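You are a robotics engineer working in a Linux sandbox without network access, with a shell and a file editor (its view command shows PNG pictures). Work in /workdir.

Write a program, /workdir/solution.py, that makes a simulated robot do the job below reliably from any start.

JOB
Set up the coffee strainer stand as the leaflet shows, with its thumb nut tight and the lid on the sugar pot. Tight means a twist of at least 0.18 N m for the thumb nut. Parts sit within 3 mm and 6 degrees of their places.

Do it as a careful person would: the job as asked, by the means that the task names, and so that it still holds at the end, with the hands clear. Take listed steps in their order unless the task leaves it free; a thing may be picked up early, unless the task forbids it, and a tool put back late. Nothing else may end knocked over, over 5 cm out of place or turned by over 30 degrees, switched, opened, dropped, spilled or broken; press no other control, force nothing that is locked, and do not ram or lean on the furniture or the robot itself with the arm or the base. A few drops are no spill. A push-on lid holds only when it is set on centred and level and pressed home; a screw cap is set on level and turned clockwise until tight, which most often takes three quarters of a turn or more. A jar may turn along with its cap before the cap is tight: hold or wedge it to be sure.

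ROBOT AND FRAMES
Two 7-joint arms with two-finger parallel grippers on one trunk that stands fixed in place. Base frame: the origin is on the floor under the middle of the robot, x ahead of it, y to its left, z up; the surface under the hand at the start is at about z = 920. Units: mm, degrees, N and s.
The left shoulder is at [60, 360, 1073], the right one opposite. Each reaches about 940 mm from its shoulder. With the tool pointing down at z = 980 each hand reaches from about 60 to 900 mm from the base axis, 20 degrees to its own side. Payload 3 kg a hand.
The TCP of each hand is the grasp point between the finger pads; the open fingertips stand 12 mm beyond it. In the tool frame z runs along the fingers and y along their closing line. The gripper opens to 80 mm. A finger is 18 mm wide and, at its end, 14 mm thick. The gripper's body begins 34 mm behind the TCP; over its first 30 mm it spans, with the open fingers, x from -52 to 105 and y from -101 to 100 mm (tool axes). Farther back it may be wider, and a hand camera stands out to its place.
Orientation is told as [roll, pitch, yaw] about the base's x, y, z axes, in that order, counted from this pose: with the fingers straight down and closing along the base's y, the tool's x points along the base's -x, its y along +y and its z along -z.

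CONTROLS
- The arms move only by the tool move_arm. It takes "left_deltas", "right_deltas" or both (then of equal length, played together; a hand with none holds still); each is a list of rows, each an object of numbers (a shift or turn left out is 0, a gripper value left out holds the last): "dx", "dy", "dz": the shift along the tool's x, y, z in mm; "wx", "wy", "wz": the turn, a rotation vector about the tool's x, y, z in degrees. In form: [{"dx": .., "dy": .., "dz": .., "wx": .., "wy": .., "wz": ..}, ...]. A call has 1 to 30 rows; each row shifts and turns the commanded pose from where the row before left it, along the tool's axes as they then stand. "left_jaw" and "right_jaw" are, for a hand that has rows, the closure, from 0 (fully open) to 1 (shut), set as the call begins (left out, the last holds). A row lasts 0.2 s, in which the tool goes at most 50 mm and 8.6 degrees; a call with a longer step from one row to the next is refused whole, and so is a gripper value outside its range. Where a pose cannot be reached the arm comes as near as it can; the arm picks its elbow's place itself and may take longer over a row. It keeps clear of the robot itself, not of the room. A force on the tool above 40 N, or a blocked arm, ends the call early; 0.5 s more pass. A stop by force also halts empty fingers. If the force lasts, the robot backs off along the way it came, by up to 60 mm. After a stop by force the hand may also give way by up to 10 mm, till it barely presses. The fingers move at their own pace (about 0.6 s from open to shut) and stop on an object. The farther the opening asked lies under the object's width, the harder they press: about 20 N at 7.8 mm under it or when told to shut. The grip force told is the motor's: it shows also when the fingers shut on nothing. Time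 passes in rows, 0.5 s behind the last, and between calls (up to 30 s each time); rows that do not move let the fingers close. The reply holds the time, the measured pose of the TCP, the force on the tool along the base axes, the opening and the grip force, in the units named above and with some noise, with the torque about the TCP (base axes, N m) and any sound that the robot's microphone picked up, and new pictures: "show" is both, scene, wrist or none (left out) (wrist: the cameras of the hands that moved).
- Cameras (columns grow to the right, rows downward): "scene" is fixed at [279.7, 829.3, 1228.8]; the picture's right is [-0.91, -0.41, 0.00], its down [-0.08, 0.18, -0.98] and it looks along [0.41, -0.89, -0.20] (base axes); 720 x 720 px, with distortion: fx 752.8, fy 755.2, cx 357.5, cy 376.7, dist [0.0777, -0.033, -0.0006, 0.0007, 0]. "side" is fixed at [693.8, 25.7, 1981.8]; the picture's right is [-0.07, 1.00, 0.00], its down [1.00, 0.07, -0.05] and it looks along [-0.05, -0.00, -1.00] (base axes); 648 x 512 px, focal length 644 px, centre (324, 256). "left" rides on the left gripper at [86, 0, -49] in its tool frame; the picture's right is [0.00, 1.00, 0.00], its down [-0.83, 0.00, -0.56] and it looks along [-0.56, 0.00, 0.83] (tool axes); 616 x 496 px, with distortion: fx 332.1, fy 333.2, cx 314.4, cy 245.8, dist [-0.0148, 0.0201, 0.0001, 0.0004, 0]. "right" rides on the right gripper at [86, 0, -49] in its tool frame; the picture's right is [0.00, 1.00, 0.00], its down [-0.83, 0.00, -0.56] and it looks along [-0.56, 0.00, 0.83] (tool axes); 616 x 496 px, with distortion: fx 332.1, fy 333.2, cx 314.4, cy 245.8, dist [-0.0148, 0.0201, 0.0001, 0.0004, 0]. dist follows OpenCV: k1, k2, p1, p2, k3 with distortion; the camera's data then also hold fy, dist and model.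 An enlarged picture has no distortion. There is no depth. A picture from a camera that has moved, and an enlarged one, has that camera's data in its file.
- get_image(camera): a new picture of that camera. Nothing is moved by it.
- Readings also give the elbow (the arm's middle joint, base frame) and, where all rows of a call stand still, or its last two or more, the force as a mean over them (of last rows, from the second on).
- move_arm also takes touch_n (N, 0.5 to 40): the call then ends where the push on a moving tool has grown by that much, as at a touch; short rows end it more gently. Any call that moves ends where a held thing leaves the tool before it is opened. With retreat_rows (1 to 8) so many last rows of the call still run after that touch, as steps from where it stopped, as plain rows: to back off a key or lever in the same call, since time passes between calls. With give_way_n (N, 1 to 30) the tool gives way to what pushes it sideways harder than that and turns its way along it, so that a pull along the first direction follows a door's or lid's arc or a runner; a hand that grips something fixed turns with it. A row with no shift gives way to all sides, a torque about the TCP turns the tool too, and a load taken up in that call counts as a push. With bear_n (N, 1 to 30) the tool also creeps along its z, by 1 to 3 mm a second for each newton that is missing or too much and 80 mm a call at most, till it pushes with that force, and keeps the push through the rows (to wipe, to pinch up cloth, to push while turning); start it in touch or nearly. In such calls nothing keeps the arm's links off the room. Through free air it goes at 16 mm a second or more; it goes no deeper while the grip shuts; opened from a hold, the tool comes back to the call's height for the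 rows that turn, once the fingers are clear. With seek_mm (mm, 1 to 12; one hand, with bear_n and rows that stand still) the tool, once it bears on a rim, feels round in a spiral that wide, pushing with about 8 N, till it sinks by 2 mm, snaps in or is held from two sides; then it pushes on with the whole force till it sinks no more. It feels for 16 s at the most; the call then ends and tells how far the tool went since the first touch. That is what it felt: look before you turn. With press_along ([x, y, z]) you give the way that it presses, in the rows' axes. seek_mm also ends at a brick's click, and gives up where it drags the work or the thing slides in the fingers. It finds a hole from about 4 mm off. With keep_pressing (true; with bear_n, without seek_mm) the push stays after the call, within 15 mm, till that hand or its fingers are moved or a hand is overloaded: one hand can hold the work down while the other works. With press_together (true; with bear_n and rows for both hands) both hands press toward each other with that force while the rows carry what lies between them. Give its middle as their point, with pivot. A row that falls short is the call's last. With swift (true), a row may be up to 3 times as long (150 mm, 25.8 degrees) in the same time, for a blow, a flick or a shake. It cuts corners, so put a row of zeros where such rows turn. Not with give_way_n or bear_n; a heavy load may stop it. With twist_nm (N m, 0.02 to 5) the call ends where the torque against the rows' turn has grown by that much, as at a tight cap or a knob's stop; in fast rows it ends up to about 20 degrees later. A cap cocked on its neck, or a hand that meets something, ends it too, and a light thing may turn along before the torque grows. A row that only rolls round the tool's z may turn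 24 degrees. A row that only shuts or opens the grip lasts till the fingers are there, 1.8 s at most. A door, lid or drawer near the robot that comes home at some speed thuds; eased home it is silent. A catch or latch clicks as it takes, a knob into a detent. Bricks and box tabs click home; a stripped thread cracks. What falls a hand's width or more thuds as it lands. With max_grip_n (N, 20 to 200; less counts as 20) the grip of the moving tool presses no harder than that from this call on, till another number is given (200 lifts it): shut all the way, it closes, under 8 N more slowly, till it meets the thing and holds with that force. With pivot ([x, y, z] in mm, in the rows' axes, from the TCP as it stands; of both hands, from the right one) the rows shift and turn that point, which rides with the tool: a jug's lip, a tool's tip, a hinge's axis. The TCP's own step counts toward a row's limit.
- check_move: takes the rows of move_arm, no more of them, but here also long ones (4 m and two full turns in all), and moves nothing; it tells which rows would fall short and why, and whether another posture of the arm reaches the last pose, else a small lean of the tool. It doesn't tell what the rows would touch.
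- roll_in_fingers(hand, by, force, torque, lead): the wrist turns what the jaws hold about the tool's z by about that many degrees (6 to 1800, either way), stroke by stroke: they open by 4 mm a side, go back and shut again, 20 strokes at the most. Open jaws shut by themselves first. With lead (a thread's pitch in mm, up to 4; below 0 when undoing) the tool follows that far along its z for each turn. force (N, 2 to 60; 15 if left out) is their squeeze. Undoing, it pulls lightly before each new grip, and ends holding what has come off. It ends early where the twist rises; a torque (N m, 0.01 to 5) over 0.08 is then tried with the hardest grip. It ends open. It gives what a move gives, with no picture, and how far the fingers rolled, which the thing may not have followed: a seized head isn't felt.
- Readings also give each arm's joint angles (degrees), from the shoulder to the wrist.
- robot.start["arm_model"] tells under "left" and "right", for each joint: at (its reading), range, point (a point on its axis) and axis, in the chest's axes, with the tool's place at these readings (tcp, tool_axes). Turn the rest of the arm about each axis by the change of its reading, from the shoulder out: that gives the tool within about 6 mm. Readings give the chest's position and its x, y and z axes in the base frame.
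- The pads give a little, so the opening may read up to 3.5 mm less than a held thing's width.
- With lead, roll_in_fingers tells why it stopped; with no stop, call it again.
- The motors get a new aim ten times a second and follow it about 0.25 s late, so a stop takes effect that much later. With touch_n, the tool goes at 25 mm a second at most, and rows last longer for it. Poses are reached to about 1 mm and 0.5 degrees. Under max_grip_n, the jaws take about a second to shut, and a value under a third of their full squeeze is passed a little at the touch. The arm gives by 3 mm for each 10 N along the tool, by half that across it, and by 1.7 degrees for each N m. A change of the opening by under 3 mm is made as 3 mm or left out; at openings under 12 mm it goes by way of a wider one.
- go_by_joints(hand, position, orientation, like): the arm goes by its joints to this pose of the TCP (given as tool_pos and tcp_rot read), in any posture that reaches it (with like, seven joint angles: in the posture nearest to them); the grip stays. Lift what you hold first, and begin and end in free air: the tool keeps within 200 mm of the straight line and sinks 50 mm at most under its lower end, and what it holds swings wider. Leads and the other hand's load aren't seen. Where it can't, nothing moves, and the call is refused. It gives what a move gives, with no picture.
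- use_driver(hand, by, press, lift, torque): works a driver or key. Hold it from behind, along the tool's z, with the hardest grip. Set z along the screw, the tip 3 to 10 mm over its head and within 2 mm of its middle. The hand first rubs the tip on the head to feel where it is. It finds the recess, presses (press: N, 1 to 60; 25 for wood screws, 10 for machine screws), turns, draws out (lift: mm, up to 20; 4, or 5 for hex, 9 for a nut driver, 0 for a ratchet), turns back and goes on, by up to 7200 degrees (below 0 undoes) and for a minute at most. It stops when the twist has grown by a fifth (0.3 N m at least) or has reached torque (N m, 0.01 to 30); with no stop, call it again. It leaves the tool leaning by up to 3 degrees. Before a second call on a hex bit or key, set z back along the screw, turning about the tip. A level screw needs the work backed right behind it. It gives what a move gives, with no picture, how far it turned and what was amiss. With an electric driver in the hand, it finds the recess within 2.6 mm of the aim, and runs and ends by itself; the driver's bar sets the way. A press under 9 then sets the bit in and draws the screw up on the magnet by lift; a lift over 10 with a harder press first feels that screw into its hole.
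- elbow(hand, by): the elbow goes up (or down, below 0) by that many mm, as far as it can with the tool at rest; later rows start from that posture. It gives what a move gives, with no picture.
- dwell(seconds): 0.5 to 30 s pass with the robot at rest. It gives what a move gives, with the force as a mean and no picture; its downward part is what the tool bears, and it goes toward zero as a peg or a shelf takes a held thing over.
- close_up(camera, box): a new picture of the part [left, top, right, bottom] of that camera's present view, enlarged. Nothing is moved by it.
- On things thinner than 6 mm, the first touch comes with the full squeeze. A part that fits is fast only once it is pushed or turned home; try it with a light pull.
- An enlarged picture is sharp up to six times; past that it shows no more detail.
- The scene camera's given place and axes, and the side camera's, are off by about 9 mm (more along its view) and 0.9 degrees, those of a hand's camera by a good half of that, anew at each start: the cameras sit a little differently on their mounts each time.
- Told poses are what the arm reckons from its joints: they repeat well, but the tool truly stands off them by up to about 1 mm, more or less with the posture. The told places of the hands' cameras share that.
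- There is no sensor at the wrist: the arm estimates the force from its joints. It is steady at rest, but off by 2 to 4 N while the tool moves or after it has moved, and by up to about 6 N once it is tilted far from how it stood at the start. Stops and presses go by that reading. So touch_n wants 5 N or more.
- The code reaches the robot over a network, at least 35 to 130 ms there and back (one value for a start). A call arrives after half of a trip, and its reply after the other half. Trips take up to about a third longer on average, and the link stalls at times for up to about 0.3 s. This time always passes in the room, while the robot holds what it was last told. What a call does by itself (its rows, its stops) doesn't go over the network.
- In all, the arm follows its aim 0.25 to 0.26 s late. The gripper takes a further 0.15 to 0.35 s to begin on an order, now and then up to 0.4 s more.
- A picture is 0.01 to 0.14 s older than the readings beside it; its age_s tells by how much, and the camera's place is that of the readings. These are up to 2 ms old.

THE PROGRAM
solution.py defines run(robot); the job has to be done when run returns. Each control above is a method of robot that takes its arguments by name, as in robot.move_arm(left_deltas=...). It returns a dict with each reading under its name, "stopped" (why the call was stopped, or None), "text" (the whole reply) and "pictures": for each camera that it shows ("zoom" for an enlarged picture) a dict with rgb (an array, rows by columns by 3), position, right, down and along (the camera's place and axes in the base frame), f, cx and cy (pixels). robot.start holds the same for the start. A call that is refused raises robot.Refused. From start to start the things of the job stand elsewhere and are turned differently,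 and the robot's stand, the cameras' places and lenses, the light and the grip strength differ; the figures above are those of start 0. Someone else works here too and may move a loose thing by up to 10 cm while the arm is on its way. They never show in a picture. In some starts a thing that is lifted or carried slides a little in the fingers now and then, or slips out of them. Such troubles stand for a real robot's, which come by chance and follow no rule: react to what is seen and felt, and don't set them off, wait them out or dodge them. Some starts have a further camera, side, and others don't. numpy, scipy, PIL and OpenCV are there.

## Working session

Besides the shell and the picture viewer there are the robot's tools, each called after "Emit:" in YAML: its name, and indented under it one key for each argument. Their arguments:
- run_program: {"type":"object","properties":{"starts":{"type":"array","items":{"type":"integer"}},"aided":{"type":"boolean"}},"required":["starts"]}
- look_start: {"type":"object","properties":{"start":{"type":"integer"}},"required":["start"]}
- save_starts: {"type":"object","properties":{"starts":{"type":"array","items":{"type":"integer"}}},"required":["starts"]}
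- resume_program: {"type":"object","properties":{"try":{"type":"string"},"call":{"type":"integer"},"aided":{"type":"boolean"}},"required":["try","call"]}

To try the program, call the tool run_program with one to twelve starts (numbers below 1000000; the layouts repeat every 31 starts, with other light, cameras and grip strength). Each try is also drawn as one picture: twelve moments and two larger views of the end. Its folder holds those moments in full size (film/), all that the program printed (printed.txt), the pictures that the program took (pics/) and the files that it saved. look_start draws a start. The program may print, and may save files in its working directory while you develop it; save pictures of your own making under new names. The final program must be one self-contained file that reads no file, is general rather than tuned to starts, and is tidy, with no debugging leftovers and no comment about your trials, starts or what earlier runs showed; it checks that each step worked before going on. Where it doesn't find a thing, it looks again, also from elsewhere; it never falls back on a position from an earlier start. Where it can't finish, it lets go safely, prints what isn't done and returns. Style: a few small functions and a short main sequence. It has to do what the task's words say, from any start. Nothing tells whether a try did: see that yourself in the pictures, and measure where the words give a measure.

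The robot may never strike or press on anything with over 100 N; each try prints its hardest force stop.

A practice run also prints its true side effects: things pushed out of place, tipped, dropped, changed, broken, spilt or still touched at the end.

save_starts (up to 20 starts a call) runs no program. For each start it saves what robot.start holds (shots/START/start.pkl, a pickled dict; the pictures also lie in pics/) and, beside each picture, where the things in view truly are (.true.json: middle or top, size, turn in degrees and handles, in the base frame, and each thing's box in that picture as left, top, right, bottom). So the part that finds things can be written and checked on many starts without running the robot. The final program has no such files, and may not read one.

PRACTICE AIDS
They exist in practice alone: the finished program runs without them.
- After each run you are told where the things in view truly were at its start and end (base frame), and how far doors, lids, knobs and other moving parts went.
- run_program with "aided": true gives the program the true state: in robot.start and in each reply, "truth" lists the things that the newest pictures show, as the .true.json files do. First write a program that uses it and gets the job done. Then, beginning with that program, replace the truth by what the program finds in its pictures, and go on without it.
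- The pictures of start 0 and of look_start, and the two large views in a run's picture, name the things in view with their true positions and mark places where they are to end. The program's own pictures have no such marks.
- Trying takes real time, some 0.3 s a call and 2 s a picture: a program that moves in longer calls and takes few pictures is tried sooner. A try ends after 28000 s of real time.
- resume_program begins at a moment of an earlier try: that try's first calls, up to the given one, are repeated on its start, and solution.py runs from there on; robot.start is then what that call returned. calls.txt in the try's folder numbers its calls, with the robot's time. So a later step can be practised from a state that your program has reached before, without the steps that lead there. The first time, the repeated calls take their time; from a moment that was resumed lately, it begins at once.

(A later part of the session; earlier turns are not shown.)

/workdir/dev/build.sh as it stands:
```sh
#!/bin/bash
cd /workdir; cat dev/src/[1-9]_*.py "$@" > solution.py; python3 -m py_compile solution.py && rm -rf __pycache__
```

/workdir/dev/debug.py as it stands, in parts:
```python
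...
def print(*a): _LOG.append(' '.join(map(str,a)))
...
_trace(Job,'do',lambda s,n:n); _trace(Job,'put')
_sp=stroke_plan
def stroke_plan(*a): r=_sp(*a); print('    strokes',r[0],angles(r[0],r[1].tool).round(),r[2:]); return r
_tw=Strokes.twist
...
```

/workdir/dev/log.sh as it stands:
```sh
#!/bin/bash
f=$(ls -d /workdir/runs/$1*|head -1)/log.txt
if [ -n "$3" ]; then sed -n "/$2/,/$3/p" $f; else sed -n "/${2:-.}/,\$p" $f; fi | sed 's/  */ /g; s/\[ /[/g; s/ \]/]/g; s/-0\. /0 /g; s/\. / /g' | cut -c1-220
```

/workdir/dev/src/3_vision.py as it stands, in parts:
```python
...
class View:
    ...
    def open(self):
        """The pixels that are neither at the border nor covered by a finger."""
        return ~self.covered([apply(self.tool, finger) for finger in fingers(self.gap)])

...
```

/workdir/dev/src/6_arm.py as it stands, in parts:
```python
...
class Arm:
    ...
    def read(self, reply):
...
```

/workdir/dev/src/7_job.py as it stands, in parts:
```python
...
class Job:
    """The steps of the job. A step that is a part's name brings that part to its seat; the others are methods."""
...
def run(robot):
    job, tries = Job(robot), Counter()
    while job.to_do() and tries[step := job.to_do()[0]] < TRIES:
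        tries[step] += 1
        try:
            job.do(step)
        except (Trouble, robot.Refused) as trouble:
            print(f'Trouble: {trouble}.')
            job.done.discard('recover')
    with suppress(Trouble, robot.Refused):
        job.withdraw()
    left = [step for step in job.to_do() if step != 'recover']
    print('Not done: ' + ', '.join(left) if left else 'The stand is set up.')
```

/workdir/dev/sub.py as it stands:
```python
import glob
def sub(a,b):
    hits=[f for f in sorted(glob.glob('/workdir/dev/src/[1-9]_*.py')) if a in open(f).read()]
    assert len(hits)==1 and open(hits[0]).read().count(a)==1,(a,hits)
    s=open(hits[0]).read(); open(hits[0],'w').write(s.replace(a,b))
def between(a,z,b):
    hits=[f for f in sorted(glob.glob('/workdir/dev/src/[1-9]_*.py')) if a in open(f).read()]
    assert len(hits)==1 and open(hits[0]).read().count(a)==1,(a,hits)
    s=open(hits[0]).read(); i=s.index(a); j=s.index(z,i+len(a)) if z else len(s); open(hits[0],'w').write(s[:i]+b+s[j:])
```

Emit:
resume_program:
  try: "025_start47"
  call: 460
  aided: true

```text
start 47: the program ran to its end; ended at 2129 s after 642 calls; force stops 0; side effects: none; picture: runs/029_start47/film.png
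truly, at the start (base frame, mm): soapstone base middle [684.0, 32.0, 934.0], turned -90.0 degrees; square post middle [563.0, -48.0, 931.0], turned 100.0 degrees; enamel mug middle [495.0, 233.0, 949.0], turned 64.0 degrees; sugar pot middle [411.0, -47.0, 943.0], turned 137.0 degrees; sugar pot lid middle [491.0, -75.0, 934.0], turned -176.0 degrees; ring arm middle [659.0, 265.0, 927.0], turned 164.0 degrees; coffee strainer middle [679.0, -237.0, 970.0], turned -83.0 degrees; thumb nut middle [793.0, 105.0, 928.0], turned 75.0 degrees; drip beaker middle [675.0, -203.0, 955.0], turned -123.0 degrees
truly, at the end (base frame, mm): soapstone base middle [684.0, 32.0, 934.0], turned -90.0 degrees; square post middle [731.0, 72.0, 1019.0], turned 88.0 degrees; enamel mug middle [656.0, 83.0, 972.0], turned 111.0 degrees; sugar pot middle [669.0, -27.0, 966.0], turned -28.0 degrees; sugar pot lid middle [668.0, -26.0, 996.0], turned -177.0 degrees; ring arm middle [684.0, 75.0, 1090.0], turned -94.0 degrees; coffee strainer middle [679.0, -237.0, 970.0], turned -83.0 degrees; thumb nut middle [731.0, 72.0, 1105.0], turned 112.0 degrees; coffee stand leaflet middle [945.0, 124.0, 1053.0], turned -93.0 degrees; drip beaker middle [675.0, -203.0, 955.0], turned -123.0 degrees
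180 (131.0, 88.0)
0.192 (125.0, 88.0)
0.189 (123.0, 90.0)
0.137 (119.0, 88.0)
0.188 (117.0, 88.0)
0.186 (115.0, 88.0)
0.211 (113.0, 88.0)
0.223 (112.0, 88.0)

post [0,0,0] t0 | mug [0,0,0] t0 y1 | pot [-1,0,0] t0 | lid [-2,-1,0] t0 | ring [-3,0,0] t0 y-4 | nut [0,0,0] t0 | stra [274,19,-106] t0 y7 cpu 6 s, 8 pictures
```

```bash
cd /workdir; cat > /tmp/e.py <<'E'
from sub import *
sub("""        except (Trouble, robot.Refused) as trouble:
""","""        except Exception as trouble:
""")
E
PYTHONPATH=dev python3 /tmp/e.py
python3 - <<'E'
s=open('/workdir/dev/debug.py').read()
s=s.replace("_sp=stroke_plan\n","""_do=Job.do
def _d(s,step):
    try: _do(s,step)
    except Trouble: raise
    except Exception: print('  !! Error',' / '.join(traceback.format_exc().split('\\n')[-6:])); print(traceback.format_exc()); raise
Job.do=_d
_sp=stroke_plan
""",1)
open('/workdir/dev/debug.py','w').write(s)
E
dev/build.sh dev/debug.py
```

```text
(no output)
```

Emit:
run_program:
  starts: [59,44,45,46,48,49,50,51]
  aided: true

```text
start 59: the program ran to its end; ended at 1727 s after 1015 calls; force stops 0; side effects: none; picture: runs/030_start59/film.png
truly, at the start (base frame, mm): soapstone base middle [808.0, 131.0, 934.0], turned -97.0 degrees; square post middle [689.0, 89.0, 931.0], turned 91.0 degrees; enamel mug middle [693.0, 330.0, 949.0], turned 70.0 degrees; sugar pot middle [711.0, -188.0, 943.0], turned 144.0 degrees; sugar pot lid middle [608.0, -129.0, 934.0], turned -98.0 degrees; ring arm middle [856.0, 353.0, 927.0], turned -171.0 degrees; coffee strainer middle [859.0, -120.0, 970.0], turned -68.0 degrees; thumb nut middle [557.0, 284.0, 928.0], turned 164.0 degrees; drip beaker middle [847.0, -88.0, 955.0], turned -108.0 degrees
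truly, at the end (base frame, mm): soapstone base middle [808.0, 131.0, 934.0], turned -97.0 degrees; square post middle [859.0, 165.0, 1019.0], turned -8.0 degrees; enamel mug middle [787.0, 185.0, 972.0], turned 103.0 degrees; sugar pot middle [786.0, 74.0, 966.0], turned -148.0 degrees; sugar pot lid middle [786.0, 75.0, 996.0], turned -107.0 degrees; ring arm middle [812.0, 173.0, 1089.0], turned -99.0 degrees; coffee strainer middle [787.0, 142.0, 1076.0], turned -94.0 degrees; thumb nut middle [858.0, 165.0, 1105.0], turned -170.0 degrees
!! [114 s, call 45] the post has slipped out of the fingers
settle post [20, 21, 22, 23] True [692.3 183.1 930.7] err [-1.2 -0.8 -0.3] tilt 90 90
!! [206 s, call 80] the post has been moved
settle post [33, 34, 35, 36] True [583.1 169.3 930.7] err [-1.  -0.5 -0.4] tilt 90 90
!! [312 s, call 125] the post has slipped out of the fingers
settle post [49, 50, 51, 52] True [570.6 172.4 930.5] err [ 0.  -0.2 -0.5] tilt 90 90
!! [713 s, call 382] the nut has slipped out of the fingers
!! unwind
settle nut [131, 132, 133, 134] True [503.  284.1 920.4] err [0.  0.1 0.4] tilt 0 0
!! [825 s, call 438] the nut has slipped out of the fingers
settle nut [150, 151, 152, 153] True [502.4 285.1 920.5] err [-0.7  0.   0.5] tilt 1 0
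The nut withstands a twist of 0.27 N m.
!! unwind
post [0,-1,0] t1 | mug [0,0,0] t0 y0 | pot [-1,0,0] t0 | lid [-2,0,0] t0 | ring [-2,-1,-1] t1 y-2 | nut [0,-2,0] t1 | stra [-3,2,0] t1 y3 cpu 194 s, 186 pictures

start 44: the program ran to its end; ended at 988 s after 530 calls; force stops 0; side effects: none; picture: runs/030_start44/film.png
truly, at the start (base frame, mm): soapstone base middle [696.0, 12.0, 934.0], turned -97.0 degrees; square post middle [523.0, -9.0, 931.0], turned 69.0 degrees; enamel mug middle [625.0, 316.0, 949.0], turned -71.0 degrees; sugar pot middle [423.0, -3.0, 943.0], turned 155.0 degrees; sugar pot lid middle [614.0, -230.0, 934.0], turned 163.0 degrees; ring arm middle [770.0, 318.0, 927.0], turned -90.0 degrees; coffee strainer middle [745.0, -214.0, 970.0], turned -37.0 degrees; thumb nut middle [543.0, 250.0, 928.0], turned -73.0 degrees; drip beaker middle [718.0, -193.0, 955.0], turned -77.0 degrees
truly, at the end (base frame, mm): soapstone base middle [696.0, 12.0, 934.0], turned -98.0 degrees; square post middle [747.0, 46.0, 1019.0], turned -97.0 degrees; enamel mug middle [676.0, 67.0, 972.0], turned 101.0 degrees; sugar pot middle [673.0, -46.0, 966.0], turned 72.0 degrees; sugar pot lid middle [673.0, -45.0, 996.0], turned -145.0 degrees; ring arm middle [700.0, 52.0, 1090.0], turned -98.0 degrees; coffee strainer middle [672.0, 22.0, 1076.0], turned -98.0 degrees; thumb nut middle [746.0, 46.0, 1105.0], turned 9.0 degrees
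The nut withstands a twist of 0.38 N m.
post [-1,-1,0] t1 | mug [-1,0,0] t0 y-1 | pot [1,0,0] t0 | lid [0,0,0] t0 | ring [0,-2,0] t1 y0 | nut [-1,-2,0] t1 | stra [-1,-1,0] t1 y0 cpu 96 s, 104 pictures

start 45: the program ran to its end; ended at 949 s after 529 calls; force stops 0; side effects: none; picture: runs/030_start45/film.png
truly, at the start (base frame, mm): soapstone base middle [729.0, 96.0, 934.0], turned -99.0 degrees; square post middle [618.0, 74.0, 931.0], turned 90.0 degrees; enamel mug middle [546.0, 19.0, 949.0], turned -116.0 degrees; sugar pot middle [594.0, -208.0, 943.0], turned -154.0 degrees; sugar pot lid middle [647.0, -70.0, 934.0], turned 177.0 degrees; ring arm middle [762.0, 325.0, 927.0], turned -107.0 degrees; coffee strainer middle [768.0, -142.0, 970.0], turned -38.0 degrees; thumb nut middle [620.0, 314.0, 928.0], turned 57.0 degrees; drip beaker middle [741.0, -120.0, 955.0], turned -78.0 degrees; coffee stand leaflet middle [980.0, 56.0, 1053.0], turned -89.0 degrees
truly, at the end (base frame, mm): soapstone base middle [729.0, 96.0, 934.0], turned -99.0 degrees; square post middle [780.0, 128.0, 1019.0], turned -99.0 degrees; enamel mug middle [710.0, 151.0, 972.0], turned 100.0 degrees; sugar pot middle [705.0, 38.0, 966.0], turned -103.0 degrees; sugar pot lid middle [705.0, 39.0, 996.0], turned -177.0 degrees; ring arm middle [732.0, 136.0, 1089.0], turned -99.0 degrees; coffee strainer middle [703.0, 106.0, 1075.0], turned -99.0 degrees; thumb nut middle [777.0, 129.0, 1105.0], turned 133.0 degrees
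The nut withstands a twist of 0.40 N m.
post [0,-2,0] t2 | mug [-1,1,0] t0 y-1 | pot [1,0,0] t0 | lid [0,0,0] t0 | ring [0,-3,-1] t2 y0 | nut [0,-5,0] t2 | stra [0,-3,-2] t2 y0 cpu 98 s, 106 pictures

start 46: the program ran to its end; ended at 955 s after 554 calls; force stops 0; side effects: none; picture: runs/030_start46/film.png
truly, at the start (base frame, mm): soapstone base middle [754.0, 87.0, 934.0], turned -93.0 degrees; square post middle [592.0, 46.0, 931.0], turned 98.0 degrees; enamel mug middle [517.0, 6.0, 949.0], turned -80.0 degrees; sugar pot middle [704.0, -291.0, 943.0], turned 116.0 degrees; sugar pot lid middle [493.0, -91.0, 934.0], turned -89.0 degrees; ring arm middle [698.0, 426.0, 927.0], turned -9.0 degrees; coffee strainer middle [698.0, -136.0, 970.0], turned -60.0 degrees; thumb nut middle [583.0, 372.0, 928.0], turned 130.0 degrees; drip beaker middle [680.0, -106.0, 955.0], turned -100.0 degrees
truly, at the end (base frame, mm): soapstone base middle [754.0, 87.0, 934.0], turned -93.0 degrees; square post middle [802.0, 125.0, 1019.0], turned -92.0 degrees; enamel mug middle [730.0, 140.0, 972.0], turned 105.0 degrees; sugar pot middle [737.0, 29.0, 966.0], turned -173.0 degrees; sugar pot lid middle [737.0, 28.0, 996.0], turned 73.0 degrees; ring arm middle [755.0, 127.0, 1089.0], turned -94.0 degrees; coffee strainer middle [730.0, 94.0, 1076.0], turned -94.0 degrees; thumb nut middle [801.0, 125.0, 1105.0], turned -173.0 degrees
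The nut withstands a twist of 0.35 N m.
post [0,-1,0] t1 | mug [-1,1,0] t0 y-2 | pot [-1,1,0] t0 | lid [0,1,0] t0 | ring [0,-1,-1] t1 y-1 | nut [0,-2,0] t1 | stra [0,0,0] t1 y-1 cpu 95 s, 106 pictures

start 48: the program ran to its end; ended at 1046 s after 534 calls; force stops 0; side effects: none; picture: runs/030_start48/film.png
truly, at the start (base frame, mm): soapstone base middle [749.0, 86.0, 934.0], turned -85.0 degrees; square post middle [599.0, 112.0, 931.0], turned 91.0 degrees; enamel mug middle [644.0, 284.0, 949.0], turned -27.0 degrees; sugar pot middle [508.0, -90.0, 943.0], turned 86.0 degrees; sugar pot lid middle [782.0, -290.0, 934.0], turned 41.0 degrees; ring arm middle [799.0, 299.0, 927.0], turned 161.0 degrees; coffee strainer middle [684.0, -125.0, 970.0], turned -40.0 degrees; thumb nut middle [551.0, -4.0, 928.0], turned 71.0 degrees; drip beaker middle [657.0, -103.0, 955.0], turned -80.0 degrees
truly, at the end (base frame, mm): soapstone base middle [749.0, 86.0, 934.0], turned -85.0 degrees; square post middle [793.0, 129.0, 1019.0], turned -84.0 degrees; enamel mug middle [718.0, 134.0, 972.0], turned 114.0 degrees; sugar pot middle [740.0, 24.0, 966.0], turned 75.0 degrees; sugar pot lid middle [740.0, 25.0, 996.0], turned 105.0 degrees; ring arm middle [746.0, 125.0, 1090.0], turned -85.0 degrees; coffee strainer middle [725.0, 89.0, 1076.0], turned -86.0 degrees; thumb nut middle [793.0, 129.0, 1105.0], turned 17.0 degrees
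!! [167 s, call 80] the mug is not where it should be
settle mug [32, 33, 34, 35] True [569.4 310.5 919.7] err [-0.6  0.8 -0.3] tilt 0 0
The nut withstands a twist of 0.25 N m.
post [1,1,0] t0 | mug [0,1,0] t0 y-1 | pot [1,1,0] t0 | lid [0,1,0] t0 | ring [1,0,0] t0 y0 | nut [1,1,0] t0 | stra [0,0,0] t0 y-1 cpu 118 s, 112 pictures

start 49: the program ran to its end; ended at 960 s after 538 calls; force stops 0; side effects: none; picture: runs/030_start49/film.png
truly, at the start (base frame, mm): soapstone base middle [726.0, 10.0, 934.0], turned -88.0 degrees; square post middle [586.0, -10.0, 931.0], turned 110.0 degrees; enamel mug middle [552.0, 188.0, 949.0], turned -134.0 degrees; sugar pot middle [441.0, 22.0, 943.0], turned 10.0 degrees; sugar pot lid middle [438.0, -158.0, 934.0], turned 34.0 degrees; ring arm middle [685.0, 256.0, 927.0], turned 173.0 degrees; coffee strainer middle [727.0, -207.0, 970.0], turned -52.0 degrees; thumb nut middle [457.0, 111.0, 928.0], turned -54.0 degrees; drip beaker middle [706.0, -180.0, 955.0], turned -92.0 degrees
truly, at the end (base frame, mm): soapstone base middle [726.0, 10.0, 934.0], turned -88.0 degrees; square post middle [771.0, 52.0, 1019.0], turned 92.0 degrees; enamel mug middle [697.0, 61.0, 972.0], turned 111.0 degrees; sugar pot middle [714.0, -51.0, 966.0], turned -63.0 degrees; sugar pot lid middle [714.0, -51.0, 996.0], turned 171.0 degrees; ring arm middle [723.0, 50.0, 1090.0], turned -88.0 degrees; coffee strainer middle [701.0, 15.0, 1076.0], turned -87.0 degrees; thumb nut middle [770.0, 52.0, 1105.0], turned 42.0 degrees
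!! unwind
The nut withstands a twist of 0.32 N m.
post [0,-1,0] t1 | mug [-1,1,0] t0 y-1 | pot [1,1,0] t0 | lid [1,1,0] t0 | ring [0,-2,0] t1 y0 | nut [0,-2,0] t1 | stra [0,-1,0] t1 y1 cpu 88 s, 98 pictures

start 50: the program ran to its end; ended at 1221 s after 613 calls; force stops 0; side effects: none; picture: runs/030_start50/film.png
truly, at the start (base frame, mm): soapstone base middle [748.0, 89.0, 934.0], turned -106.0 degrees; square post middle [618.0, 74.0, 931.0], turned 90.0 degrees; enamel mug middle [489.0, 152.0, 949.0], turned -141.0 degrees; sugar pot middle [473.0, -107.0, 943.0], turned 92.0 degrees; sugar pot lid middle [646.0, -165.0, 934.0], turned -76.0 degrees; ring arm middle [699.0, 311.0, 927.0], turned 68.0 degrees; coffee strainer middle [775.0, -138.0, 970.0], turned -30.0 degrees; thumb nut middle [529.0, 52.0, 928.0], turned 144.0 degrees; drip beaker middle [745.0, -121.0, 955.0], turned -70.0 degrees
truly, at the end (base frame, mm): soapstone base middle [748.0, 89.0, 934.0], turned -106.0 degrees; square post middle [803.0, 115.0, 1019.0], turned 73.0 degrees; enamel mug middle [736.0, 146.0, 972.0], turned 93.0 degrees; sugar pot middle [717.0, 36.0, 966.0], turned -74.0 degrees; sugar pot lid middle [716.0, 36.0, 996.0], turned -32.0 degrees; ring arm middle [757.0, 129.0, 1086.0], turned -107.0 degrees; coffee strainer middle [775.0, -138.0, 970.0], turned -30.0 degrees; thumb nut middle [801.0, 115.0, 1111.0], turned -114.0 degrees
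!! [165 s, call 81] the mug has slipped out of the fingers
settle mug [31, 32, 33, 34] True [496.  158.6 920.1] err [-1.5  0.1  0.3] tilt 1 0
!! [463 s, call 256] the ring arm is not where it should be
settle ring arm [86, 87, 88, 89] True [ 801.1  122.7 1098.2] err [0.8 2.2 0. ] tilt 174 7
!! [557 s, call 301] the nut has slipped out of the fingers
settle nut [102, 103, 104, 105] True [527.1  50.8 921.2] err [-0.9  0.8  1.2] tilt 1 0
!! [649 s, call 349] the nut has slipped out of the fingers
settle nut [118, 119, 120, 121] True [507.5  67.7 921.2] err [-1.5  0.6  1.2] tilt 1 0
!! [779 s, call 416] the nut is not where it should be
!! [890 s, call 477] no hand can turn the nut
!! [937 s, call 496] no hand can turn the nut
!! [981 s, call 515] no hand can turn the nut
!! [1027 s, call 534] no hand can turn the nut
!! unwind
!! [1077 s, call 554] no hand can turn the nut
!! [1121 s, call 573] no hand can turn the nut
!! [1165 s, call 592] no hand can turn the nut
!! unwind
!! [1215 s, call 612] no hand can turn the nut
Not done: tighten, straighten, strainer
post [0,-1,0] t1 | mug [-1,1,0] t0 y-1 | pot [-1,0,0] t0 | lid [0,-1,0] t0 | ring [-1,-2,-4] t6 y-1 | nut [0,-3,6] t1 | stra [216,113,-106] t0 y76 cpu 194 s, 202 pictures

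start 51: the program ran to its end; ended at 1909 s after 869 calls; force stops 0; side effects: none; picture: runs/030_start51/film.png
truly, at the start (base frame, mm): soapstone base middle [724.0, 113.0, 934.0], turned -95.0 degrees; square post middle [605.0, 56.0, 931.0], turned 85.0 degrees; enamel mug middle [515.0, 205.0, 949.0], turned -174.0 degrees; sugar pot middle [721.0, -225.0, 943.0], turned -27.0 degrees; sugar pot lid middle [574.0, -146.0, 934.0], turned 87.0 degrees; ring arm middle [757.0, 322.0, 927.0], turned -5.0 degrees; coffee strainer middle [763.0, -92.0, 970.0], turned -15.0 degrees; thumb nut middle [660.0, 282.0, 928.0], turned 161.0 degrees; drip beaker middle [730.0, -83.0, 955.0], turned -55.0 degrees
truly, at the end (base frame, mm): soapstone base middle [724.0, 113.0, 934.0], turned -95.0 degrees; square post middle [773.0, 149.0, 1019.0], turned -4.0 degrees; enamel mug middle [701.0, 166.0, 972.0], turned 104.0 degrees; sugar pot middle [705.0, 54.0, 966.0], turned 28.0 degrees; sugar pot lid middle [705.0, 54.0, 996.0], turned 83.0 degrees; ring arm middle [725.0, 153.0, 1086.0], turned -94.0 degrees; coffee strainer middle [763.0, -92.0, 970.0], turned -15.0 degrees; thumb nut middle [757.0, 150.0, 1107.0], turned -110.0 degrees
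ind
settle nut [183, 184, 185, 186] False [757.0, 150.0, 1107.0]
settle nut [190, 191, 192, 193] False [757.0, 150.0, 1107.0]
!! [1219 s, call 590] the nut is not to be seen
settle nut [204, 205, 206, 207] False [757.0, 150.0, 1107.0]
settle nut [211, 212, 213, 214] False [757.0, 150.0, 1107.0]
!! [1343 s, call 642] the nut is not to be seen
settle nut [225, 226, 227, 228] False [757.0, 150.0, 1107.0]
settle nut [232, 233, 234, 235] False [757.0, 150.0, 1107.0]
!! [1474 s, call 694] the nut is not to be seen
!! unwind
settle nut [246, 247, 248, 249] False [757.0, 150.0, 1107.0]
settle nut [250, 251, 252, 253] False [757.0, 150.0, 1107.0]
settle nut [257, 258, 259, 260] False [757.0, 150.0, 1107.0]
settle nut [261, 262, 263, 264] False [757.0, 150.0, 1107.0]
!! [1647 s, call 763] the nut is not to be seen
settle nut [275, 276, 277, 278] False [757.0, 150.0, 1107.0]
settle nut [282, 283, 284, 285] False [757.0, 150.0, 1107.0]
!! [1773 s, call 815] the nut is not to be seen
settle nut [296, 297, 298, 299] False [757.0, 150.0, 1107.0]
settle nut [303, 304, 305, 306] False [757.0, 150.0, 1107.0]
!! [1901 s, call 867] the nut is not to be seen
Not done: nut, tighten, straighten, strainer
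post [0,-1,0] t1 | mug [0,0,0] t0 y-1 | pot [0,1,0] t0 | lid [0,1,0] t0 | ring [0,-2,-4] t6 y1 | nut [0,-17,2] t31 | stra [206,81,-106] t0 y80 cpu 428 s, 310 pictures
```

```bash
cd /workdir; dev/log.sh 030_start45 "do nut" | grep -v "base \|mug \|pot \|lid " | cut -c1-150; echo; dev/log.sh 030_start50 "do ring arm" | head -75 | grep -v "base \[\|mug \[\|pot \[0\|lid \[0" | cut -c1-170
```

```text
[400 s, call 250] do nut
[400 s, call 250] carry ('nut', 'left', 'post', 0.51, [60.0, 25.0, 0.0], [-174.0, 26.0, 0.0], [778.0, 128.0, 1102.0])
 v77 nut [0.95] at [620.6 314.6 919.9] moved [1 0.8 0 0 0 0.] err [0.6 0.6 -0.1] tilt 0 0
 v78 nut [0.98] at [620.7 314 919.9] moved [0.1 -0.6 0 0 0 0.] err [0.7 0 -0.1] tilt 0 0
 v79 nut [0.89] at [620.8 314 920.] moved [0.1 0.1 0.1 0 0 -0.] err [0.8 0 0.] tilt 0 0
 v80 nut [0.87] at [620.6 314.2 920.1] moved [-0.2 0.1 0.1 0 0 -0.] err [0.6 0.2 0.1] tilt 0 0
 aim 2 [-0.1 0.1 0.3] q [-4.7, 19.2, 3.3, 112.5, 22.7, 64.0, 45.7]
 v81 nut [0.91] at [621.6 313.9 950.] moved [1.3 -0.2 -0.2 1.2 -0.7 0.] err [0.6 0.8 0.] tilt 1 0
[418 s, call 265] put 
 v82 nut [0.98] at [778.1 127 1132.] moved [0 -0.9 -0.2 -0.1 0.5 -0.] err [-1 0 -0.] tilt 1 2
 v82 post [0.82] at [782 128.9 926.2] moved [-0.1 1.2 0 0 0 0.] err [1 1 -0.8] tilt 1 2
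 v83 nut [0.98] at [777.3 129 1114.6] moved [0 0 -0.3 0 0.1 -0.] err [-0.9 0 -0.4] tilt 1 3
 v83 post [0.78] at [782 128.8 926.2] moved [0 0 0 0 0 0.] err [1 1 -0.8] tilt 1 2
 aim 4 [-0.1 -1 -0.4] q [-7.4, 26.0, 33.9, 86.6, -35.3, 49.9, -135.0]
 v84 nut [0.96] at [778 128.3 1102.7] moved [-0.2 -0.2 0.2 -0.1 1.4 -0.] err [-1 0.3 -0.3] tilt 0 1
 v87* post [0.93] at [782 128.3 926.2] moved [0.1 -0.7 0.1 0.2 0.3 -0.7] err [0.4 0.2 -0.8] tilt 1 1
 v87* ring arm [0.85] at [779.5 127.8 1083.8] moved [1 -0.3 0.4 0 0.7 -0.2] err [-0.4 0 0.2] tilt 6 6
 v87* nut [0.63, 0.64, 0.65] at [778.8 128.2 1103.2] moved [0.7 -1 1.1 -0.3 1 -0.] err [-0.2 -0.7 0.2] tilt 0 1
 inspect {'post': [1.2, 1.4], 'mug': [0.8, 1.4], 'pot': [0.7, 0.2], 'lid': [0.9, 0.1], 'ring arm': [1.7, 4.7], 'nut': [1.1, 0.9]} 6
[453 s, call 285] do tighten
 strokes left [-360 -15 0.] (285, 120)
 twist 0.403 133.0
The nut withstands a twist of 0.40 N m.
[855 s, call 467] do straighten
 v88 ring arm [0.86] at [779.6 128.4 1082.2] moved [0.3 0.3 0 0 0 0.2] err [0.1 0 -0.6] tilt 1 1
 v89 ring arm [0.92] at [779.1 127.4 1082.4] moved [-0.5 -0.9 0.2 0 0 -0.1] err [-0.4 -0.9 -0.4] tilt 1 1
 v90 ring arm [0.95] at [779.3 127.6 1082.6] moved [0.1 0.1 0.2 0 0 0.] err [-0.2 -0.8 -0.2] tilt 1 1
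 v91 ring arm [0.96] at [779.3 127.7 1082.6] moved [0 0.2 0 0 0 -0.] err [-0.2 -0.6 -0.2] tilt 1 1
 aim 4 [0 -0.5 0.] q [-5.6, 30.1, 31.5, 81.2, -21.7, 58.0, 19.8]
 aim 1 [0 0.1 0.] q [-5.5, 30.1, 31.4, 81.2, -21.7, 58.0, 20.3]
 v94* post [0.91] at [782 128.4 926.6] moved [-0.1 -0.1 0.1 -0.2 -0.3 1.9] err [-0.1 0.5 -0.4] tilt 1 1
 v94* ring arm [0.84] at [778.6 127.9 1083.] moved [-0.8 0.1 0.2 -0.3 0 -0.5] err [0.1 -0.6 0.2] tilt 1 1
 v94* nut [0.64, 0.65, 0.69] at [777.9 128.3 1097.7] moved [-1.3 0.2 1.3 0.1 1.2 0.] err [-0.1 -0.7 0.7] tilt 0 1
 inspect {'post': [1.0, 1.7], 'mug': [1.1, 1.6], 'pot': [0.7, 0.2], 'lid': [0.8, 0.3], 'ring arm': [0.8, 1.5], 'nut': [0.3, 1.6]} 6
[885 s, call 492] do strainer
[885 s, call 492] carry ('strainer', 'right', 'ring arm', 2.07, [142.0, -0.0, -30.0], [81.0, 0.0, -31.0], [708.0, 139.0, 1096.0])
 v95 strainer [0.66, 0.64, 0.65] at [740.9 -121.4 989.5] moved [0 0.2 0 0 0 0.2] err [-0.1 -0.7 -1.] tilt 0 0
 v96 strainer [0.77] at [740.9 -122.2 989.5] moved [0.1 -0.8 0 0 0 -0.1] err [0 -1.6 -1.] tilt 0 0
 v97 strainer [0.86] at [740.7 -121.9 989.5] moved [-0.3 0.3 0 0 0 0.2] err [-0.2 -1.2 -1.] tilt 0 0
 v98 strainer [0.91] at [740.9 -121.9 989.5] moved [0.2 0 0 0 0 0.1] err [0 -1.2 -1.] tilt 0 0
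 aim 2 [0 -0.1 0.2] q [34.8, 33.1, -26.6, 91.8, 49.8, 43.1, -159.9]
 v99 strainer [0.89] at [740.4 -122.9 1070.3] moved [-0.4 -0.5 -0.3 0 0.1 -0.1] err [-0.6 -1.2 -0.4] tilt 0 0
[911 s, call 508] put 
 v100 strainer [0.96] at [708.3 138.7 1176.] moved [0.9 -0.5 0.4 -0.1 0 0.1] err [0.4 -1.4 -0.5] tilt 1 2
 v100 ring arm [0.83] at [778.4 127.2 1082.8] moved [-0.2 -0.7 -0.3 0 0 0.1] err [-0.1 -1.5 -0.1] tilt 1 1
 v101 strainer [1.0] at [707.8 138.8 1108.1] moved [0.2 -0.2 0.1 0.1 0 0.1] err [0.8 -1.3 0.5] tilt 1 1
 v101 ring arm [0.81] at [778.8 127.6 1082.9] moved [0.4 0.4 0.1 0 0 0.2] err [0.2 -1.2 0.] tilt 1 1
 aim 4 [0.2 0.2 -0.2] q [75.3, 40.2, -52.2, 77.6, 10.9, 52.3, -49.0]
 call 517 STOP ['stopped in row 12 (right hand): touch'] [696.9, 80.7, 1109.9] [-0.7, 0.2, 2.8] 10.5
 v102 strainer [0.93] at [708.5 138.8 1095.] moved [-0.3 -0.1 -0.4 -0.2 0 -0.2] err [0.5 -1.4 -0.3] tilt 1 1
 v105* post [0.9] at [782.6 127 926.4] moved [0.5 -1 0 -0.2 -0.3 -0.7] err [0 -0.5 -0.6] tilt 2 2
 v105* ring arm [0.78] at [778.5 127.8 1082.8] moved [-0.3 0.6 0.2 -0.2 -0.1 -0.2] err [0 -0.7 -0.1] tilt 1 2
 v105* nut [0.69, 0.69, 0.69] at [777.8 128.1 1097.4] moved [-0.1 0 -0.1 0.4 0 -0.] err [0.8 -1 0.4] tilt 1 2
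 v105* strainer [0.75] at [708.4 139.7 1094.9] moved [0 1.2 -0.7 0 -0.3 0.2] err [0.6 -0.5 -0.6] tilt 1 2
 inspect {'post': [1.4, 1.7], 'mug': [0.9, 1.3], 'pot': [0.7, 0.2], 'lid': [0.9, 0.4], 'ring arm': [0.6, 0.8], 'nut': [0.1, 2.0], 'strainer': [0.7, 0.
The stand is set up.

[411 s, call 221] do ring arm
[411 s, call 221] carry ('ring arm', 'left', 'post', 0.96, [-22.0, 15.0, -0.0], [-195.0, 15.0, -0.0], [804.0, 113.0, 1084.0])
 v71 ring arm [0.84] at [655.8 327.7 920.1] moved [0.1 -0.4 -0.1 0 0 0.3] err [0.4 -0.9 0.1] tilt 0 0
 v72 ring arm [0.87] at [656.4 327.5 919.9] moved [0.6 -0.3 -0.2 0 0 0.] err [0.9 -1.2 -0.1] tilt 0 0
 v73 ring arm [0.87] at [656.3 327.6 919.8] moved [0 0.1 -0.1 0 0 -0.] err [0.9 -1.1 -0.2] tilt 0 0
 v74 ring arm [0.78] at [656.5 327.5 919.8] moved [0.2 -0.1 0 0 0 -0.1] err [1.1 -1.2 -0.2] tilt 0 0
 aim 4 [-0.5 0.3 -0.3] q [3.6, 26.2, 1.3, 100.2, -5.6, 68.1, -14.5]
 v75 ring arm [0.68, 0.88] at [657.6 326.7 968.5] moved [0.9 -0.3 -1.4 0.1 0.1 0.] err [1.2 -0.9 -0.3] tilt 0 0
[431 s, call 238] put 
 v76 ring arm [0.75] at [802.7 112.3 1134.4] moved [-0.9 -0.2 0.1 0.1 0.6 -0.] err [-1.6 -1.3 -0.2] tilt 0 0
 v76 post [0.93] at [803.5 113 927.5] moved [-0.4 0.3 -0.1 0 0 -0.] err [-0.5 -1.1 0.5] tilt 0 0
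 v77 ring arm [0.8] at [803.5 113.8 1102.1] moved [-0.1 -0.1 0.5 -0.2 -0.8 0.] err [-2 -1.1 -0.6] tilt 1 1
 v77 post [0.97] at [803.4 112.9 927.3] moved [-0.1 0 -0.2 0 0 -0.] err [-0.7 -1.1 0.3] tilt 0 0
 aim 2 [0.2 0.1 -0.2] q [0.2, 36.8, 28.1, 66.8, -20.0, 65.5, -167.6]
 v78 ring arm [0.77] at [803.4 113.4 1082.5] moved [-0.1 0.1 -0.3 0.1 0.4 -0.] err [-2 -0.5 -0.5] tilt 0 0
 v81* post [0.8] at [803.8 113 928.7] moved [0.4 -0.1 1.4 -0.4 -1.4 -1.5] err [-0.5 -1.5 1.7] tilt 1 2
 !! [463 s, call 256] the ring arm is not where it should be
 v81* ring arm [0.31, 0.27, 0.33] at [803.3 112.8 1083.3] moved [0 0 0 0 0 0.] err [2.9 -3 4.3] tilt 0 7
Trouble: the ring arm is not where it should be.
[463 s, call 256] do recover
 settle ring arm [86, 87, 88, 89] True [801.1 122.7 1098.2] err [0.8 2.2 0.] tilt 174 7
 v92* post [0.78] at [804.5 113.3 928.8] moved [0.4 0.1 0.3 0 0 1.] err [0.2 -1.3 1.8] tilt 1 2
 v92* ring arm [0.71, 0.72, 0.83] at [800.6 113.6 1084.1] moved [-2 -8.6 -0.2 0.6 -0.1 -7.3] err [0.2 -0.6 -0.1] tilt 6 7
 inspect {'post': [1.9, 1.8], 'mug': [0.7, 1.1], 'pot': [1.4, 0.1], 'lid': [1.4, 0.2], 'ring arm': [0.7, 5.1]} 5
[535 s, call 283] do nut
[535 s, call 283] carry ('nut', 'left', 'post', 0.54, [15.0, 25.0, -0.0], [-180.0, 26.0, 0.0], [800.0, 114.0, 1105.0])
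 v93 nut [0.96] at [528.9 51.3 920.5] moved [0.5 -1 0 0 0 -0.] err [-0.1 -0.7 0.5] tilt 0 0
 v94 nut [0.92] at [529.3 51.6 920.5] moved [0.4 0.3 0 0 0 0.] err [0.3 -0.4 0.5] tilt 0 0
 v95 nut [0.93] at [528.9 51.4 920.5] moved [-0.4 -0.2 0 0 0 -0.] err [-0.1 -0.6 0.5] tilt 0 0
 v96 nut [0.96] at [529.4 51.7 920.6] moved [0.4 0.3 0.1 0 0 -0.] err [0.4 -0.3 0.6] tilt 0 0
 aim 4 [-0.1 -0.5 -0.2] q [32.1, 21.8, -4.6, 107.6, 19.7, 70.8, 32.9]
 v97 nut [0.94] at [529.8 51.3 950.7] moved [0.5 0 -0.5 0.2 -0.7 0.] err [0.7 -0.7 -0.3] tilt 1 1
[555 s, call 300] put 
 call 301 STOP ['heard: thud', 'stopped in row 7 (left hand): the held thing left the tool'] [530.4, 51.3, 1142.8] [0.6, -0.4, 0.3] 0.0
 !! [557 s, call 301] the nut has slipped out of the fingers
Trouble: the nut has slipped out of the fingers.
[557 s, call 301] do recover
 settle nut [102, 103, 104, 105] True [527.1 50.8 921.2] err [-0.9 0.8 1.2] tilt 1 0
 v108* post [0.87] at [804.3 112.8 928.8] moved [0.1 -0.3 -0.2 -0.1 -0.2 0.8] err [-0.3 -1.5 1.8] tilt 2 2
 v108* ring arm [0.82] at [800.2 113.6 1084.3] moved [-0.2 0.2 0.1 0.1 0 0.1] err [-0.3 -0.7 0.1] tilt 6 7
 inspect {'post': [1.8, 2.5], 'mug': [0.8, 1.0], 'pot': [1.4, 0.1], 'lid': [1.3, 0.1], 'ring arm': [0.6, 5.2]} 5
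[627 s, call 331] do nut
[627 s, call 331] carry ('nut', 'left', 'post', 0.9, [45.0, 34.0, -0.0], [-149.0, 36.0, 1.0], [799.0, 114.0, 1105.0])
 v109 nut [0.8] at [528.1 49.9 921.2] moved [1 -1 0 0 0 -0.] err [0 -0.2 1.2] tilt 1 0
 v110 nut [1.0] at [528.3 49.6 921.2] moved [0.2 -0.2 0 0 0 -0.] err [0.2 -0.4 1.2] tilt 1 0
 v111 nut [0.95] at [528 49.6 921.2] moved [-0.3 0 0 0 0 0.] err [-0.1 -0.4 1.2] tilt 1 0
 v112 nut [0.95] at [527.9 49.8 921.1] moved [-0.1 0.2 -0.1 0 0 -0.] err [-0.2 -0.2 1.1] tilt 1 0
 aim 4 [-0.6 -0.2 -0.3] q [26.2, 19.1, -2.0, 114.0, 35.9, 65.8, 48.4]
 v113 nut [0.96] at [527.7 51.3 950.6] moved [0.6 1.2 -0.5 0.3 -0.3 -0.] err [-0.4 0.1 0.6] tilt 1 0
[646 s, call 348] put 
 call 349 STOP ['heard: thud', 'stopped in row 10 (left hand): the held thing left the tool'] [474.9, 88.4, 1152.3] [1.4, 0.3, -0.6] 0.0
 !! [649 s, call 349] the nut has slipped out of the fingers
Trouble: the nut has slipped out of the fingers.
[649 s, call 349] do recover
 settle nut [118, 119, 120, 121] True [507.5 67.7 921.2] err [-1.5 0.6 1.2] tilt 1 0
 v124* post [0.8] at [804 113.3 929.1] moved [-0.2 0.4 0.2 0.1 0.1 -0.] err [-0.4 -1.3 2.1] tilt 2 2
 v124* ring arm [0.82] at [800.3 113.7 1084.2] moved [0.2 0.1 -0.2 0.1 0.1 0.] err [-0.1 -0.6 0.] tilt 6 7
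 inspect {'post': [2.0, 2.4], 'mug': [0.6, 0.6], 'pot': [1.4, 0.1], 'lid': [1.2, 0.2], 'ring arm': [1.0, 5.2]} 5
[717 s, call 379] do nut
[717 s, call 379] carry ('nut', 'left', 'post', 1.04, [-120.0, -14.0, -0.0], [-15.0, -17.0, 0.0], [799.0, 114.0, 1105.0])
 v125 nut [0.77] at [508.6 66.7 921.2] moved [1.1 -1 0 0 0.1 0.] err [-0.4 -0.4 1.2] tilt 1 0
 v126 nut [0.7, 0.8] at [508.6 66.7 921.] moved [0 0 -0.1 0 0.1 0.] err [-0.4 -0.4 1.] tilt 1 0
 v127 nut [0.76] at [508.6 66.4 921.] moved [0 -0.3 0 0 0 -0.] err [-0.4 -0.7 1.] tilt 1 0
```

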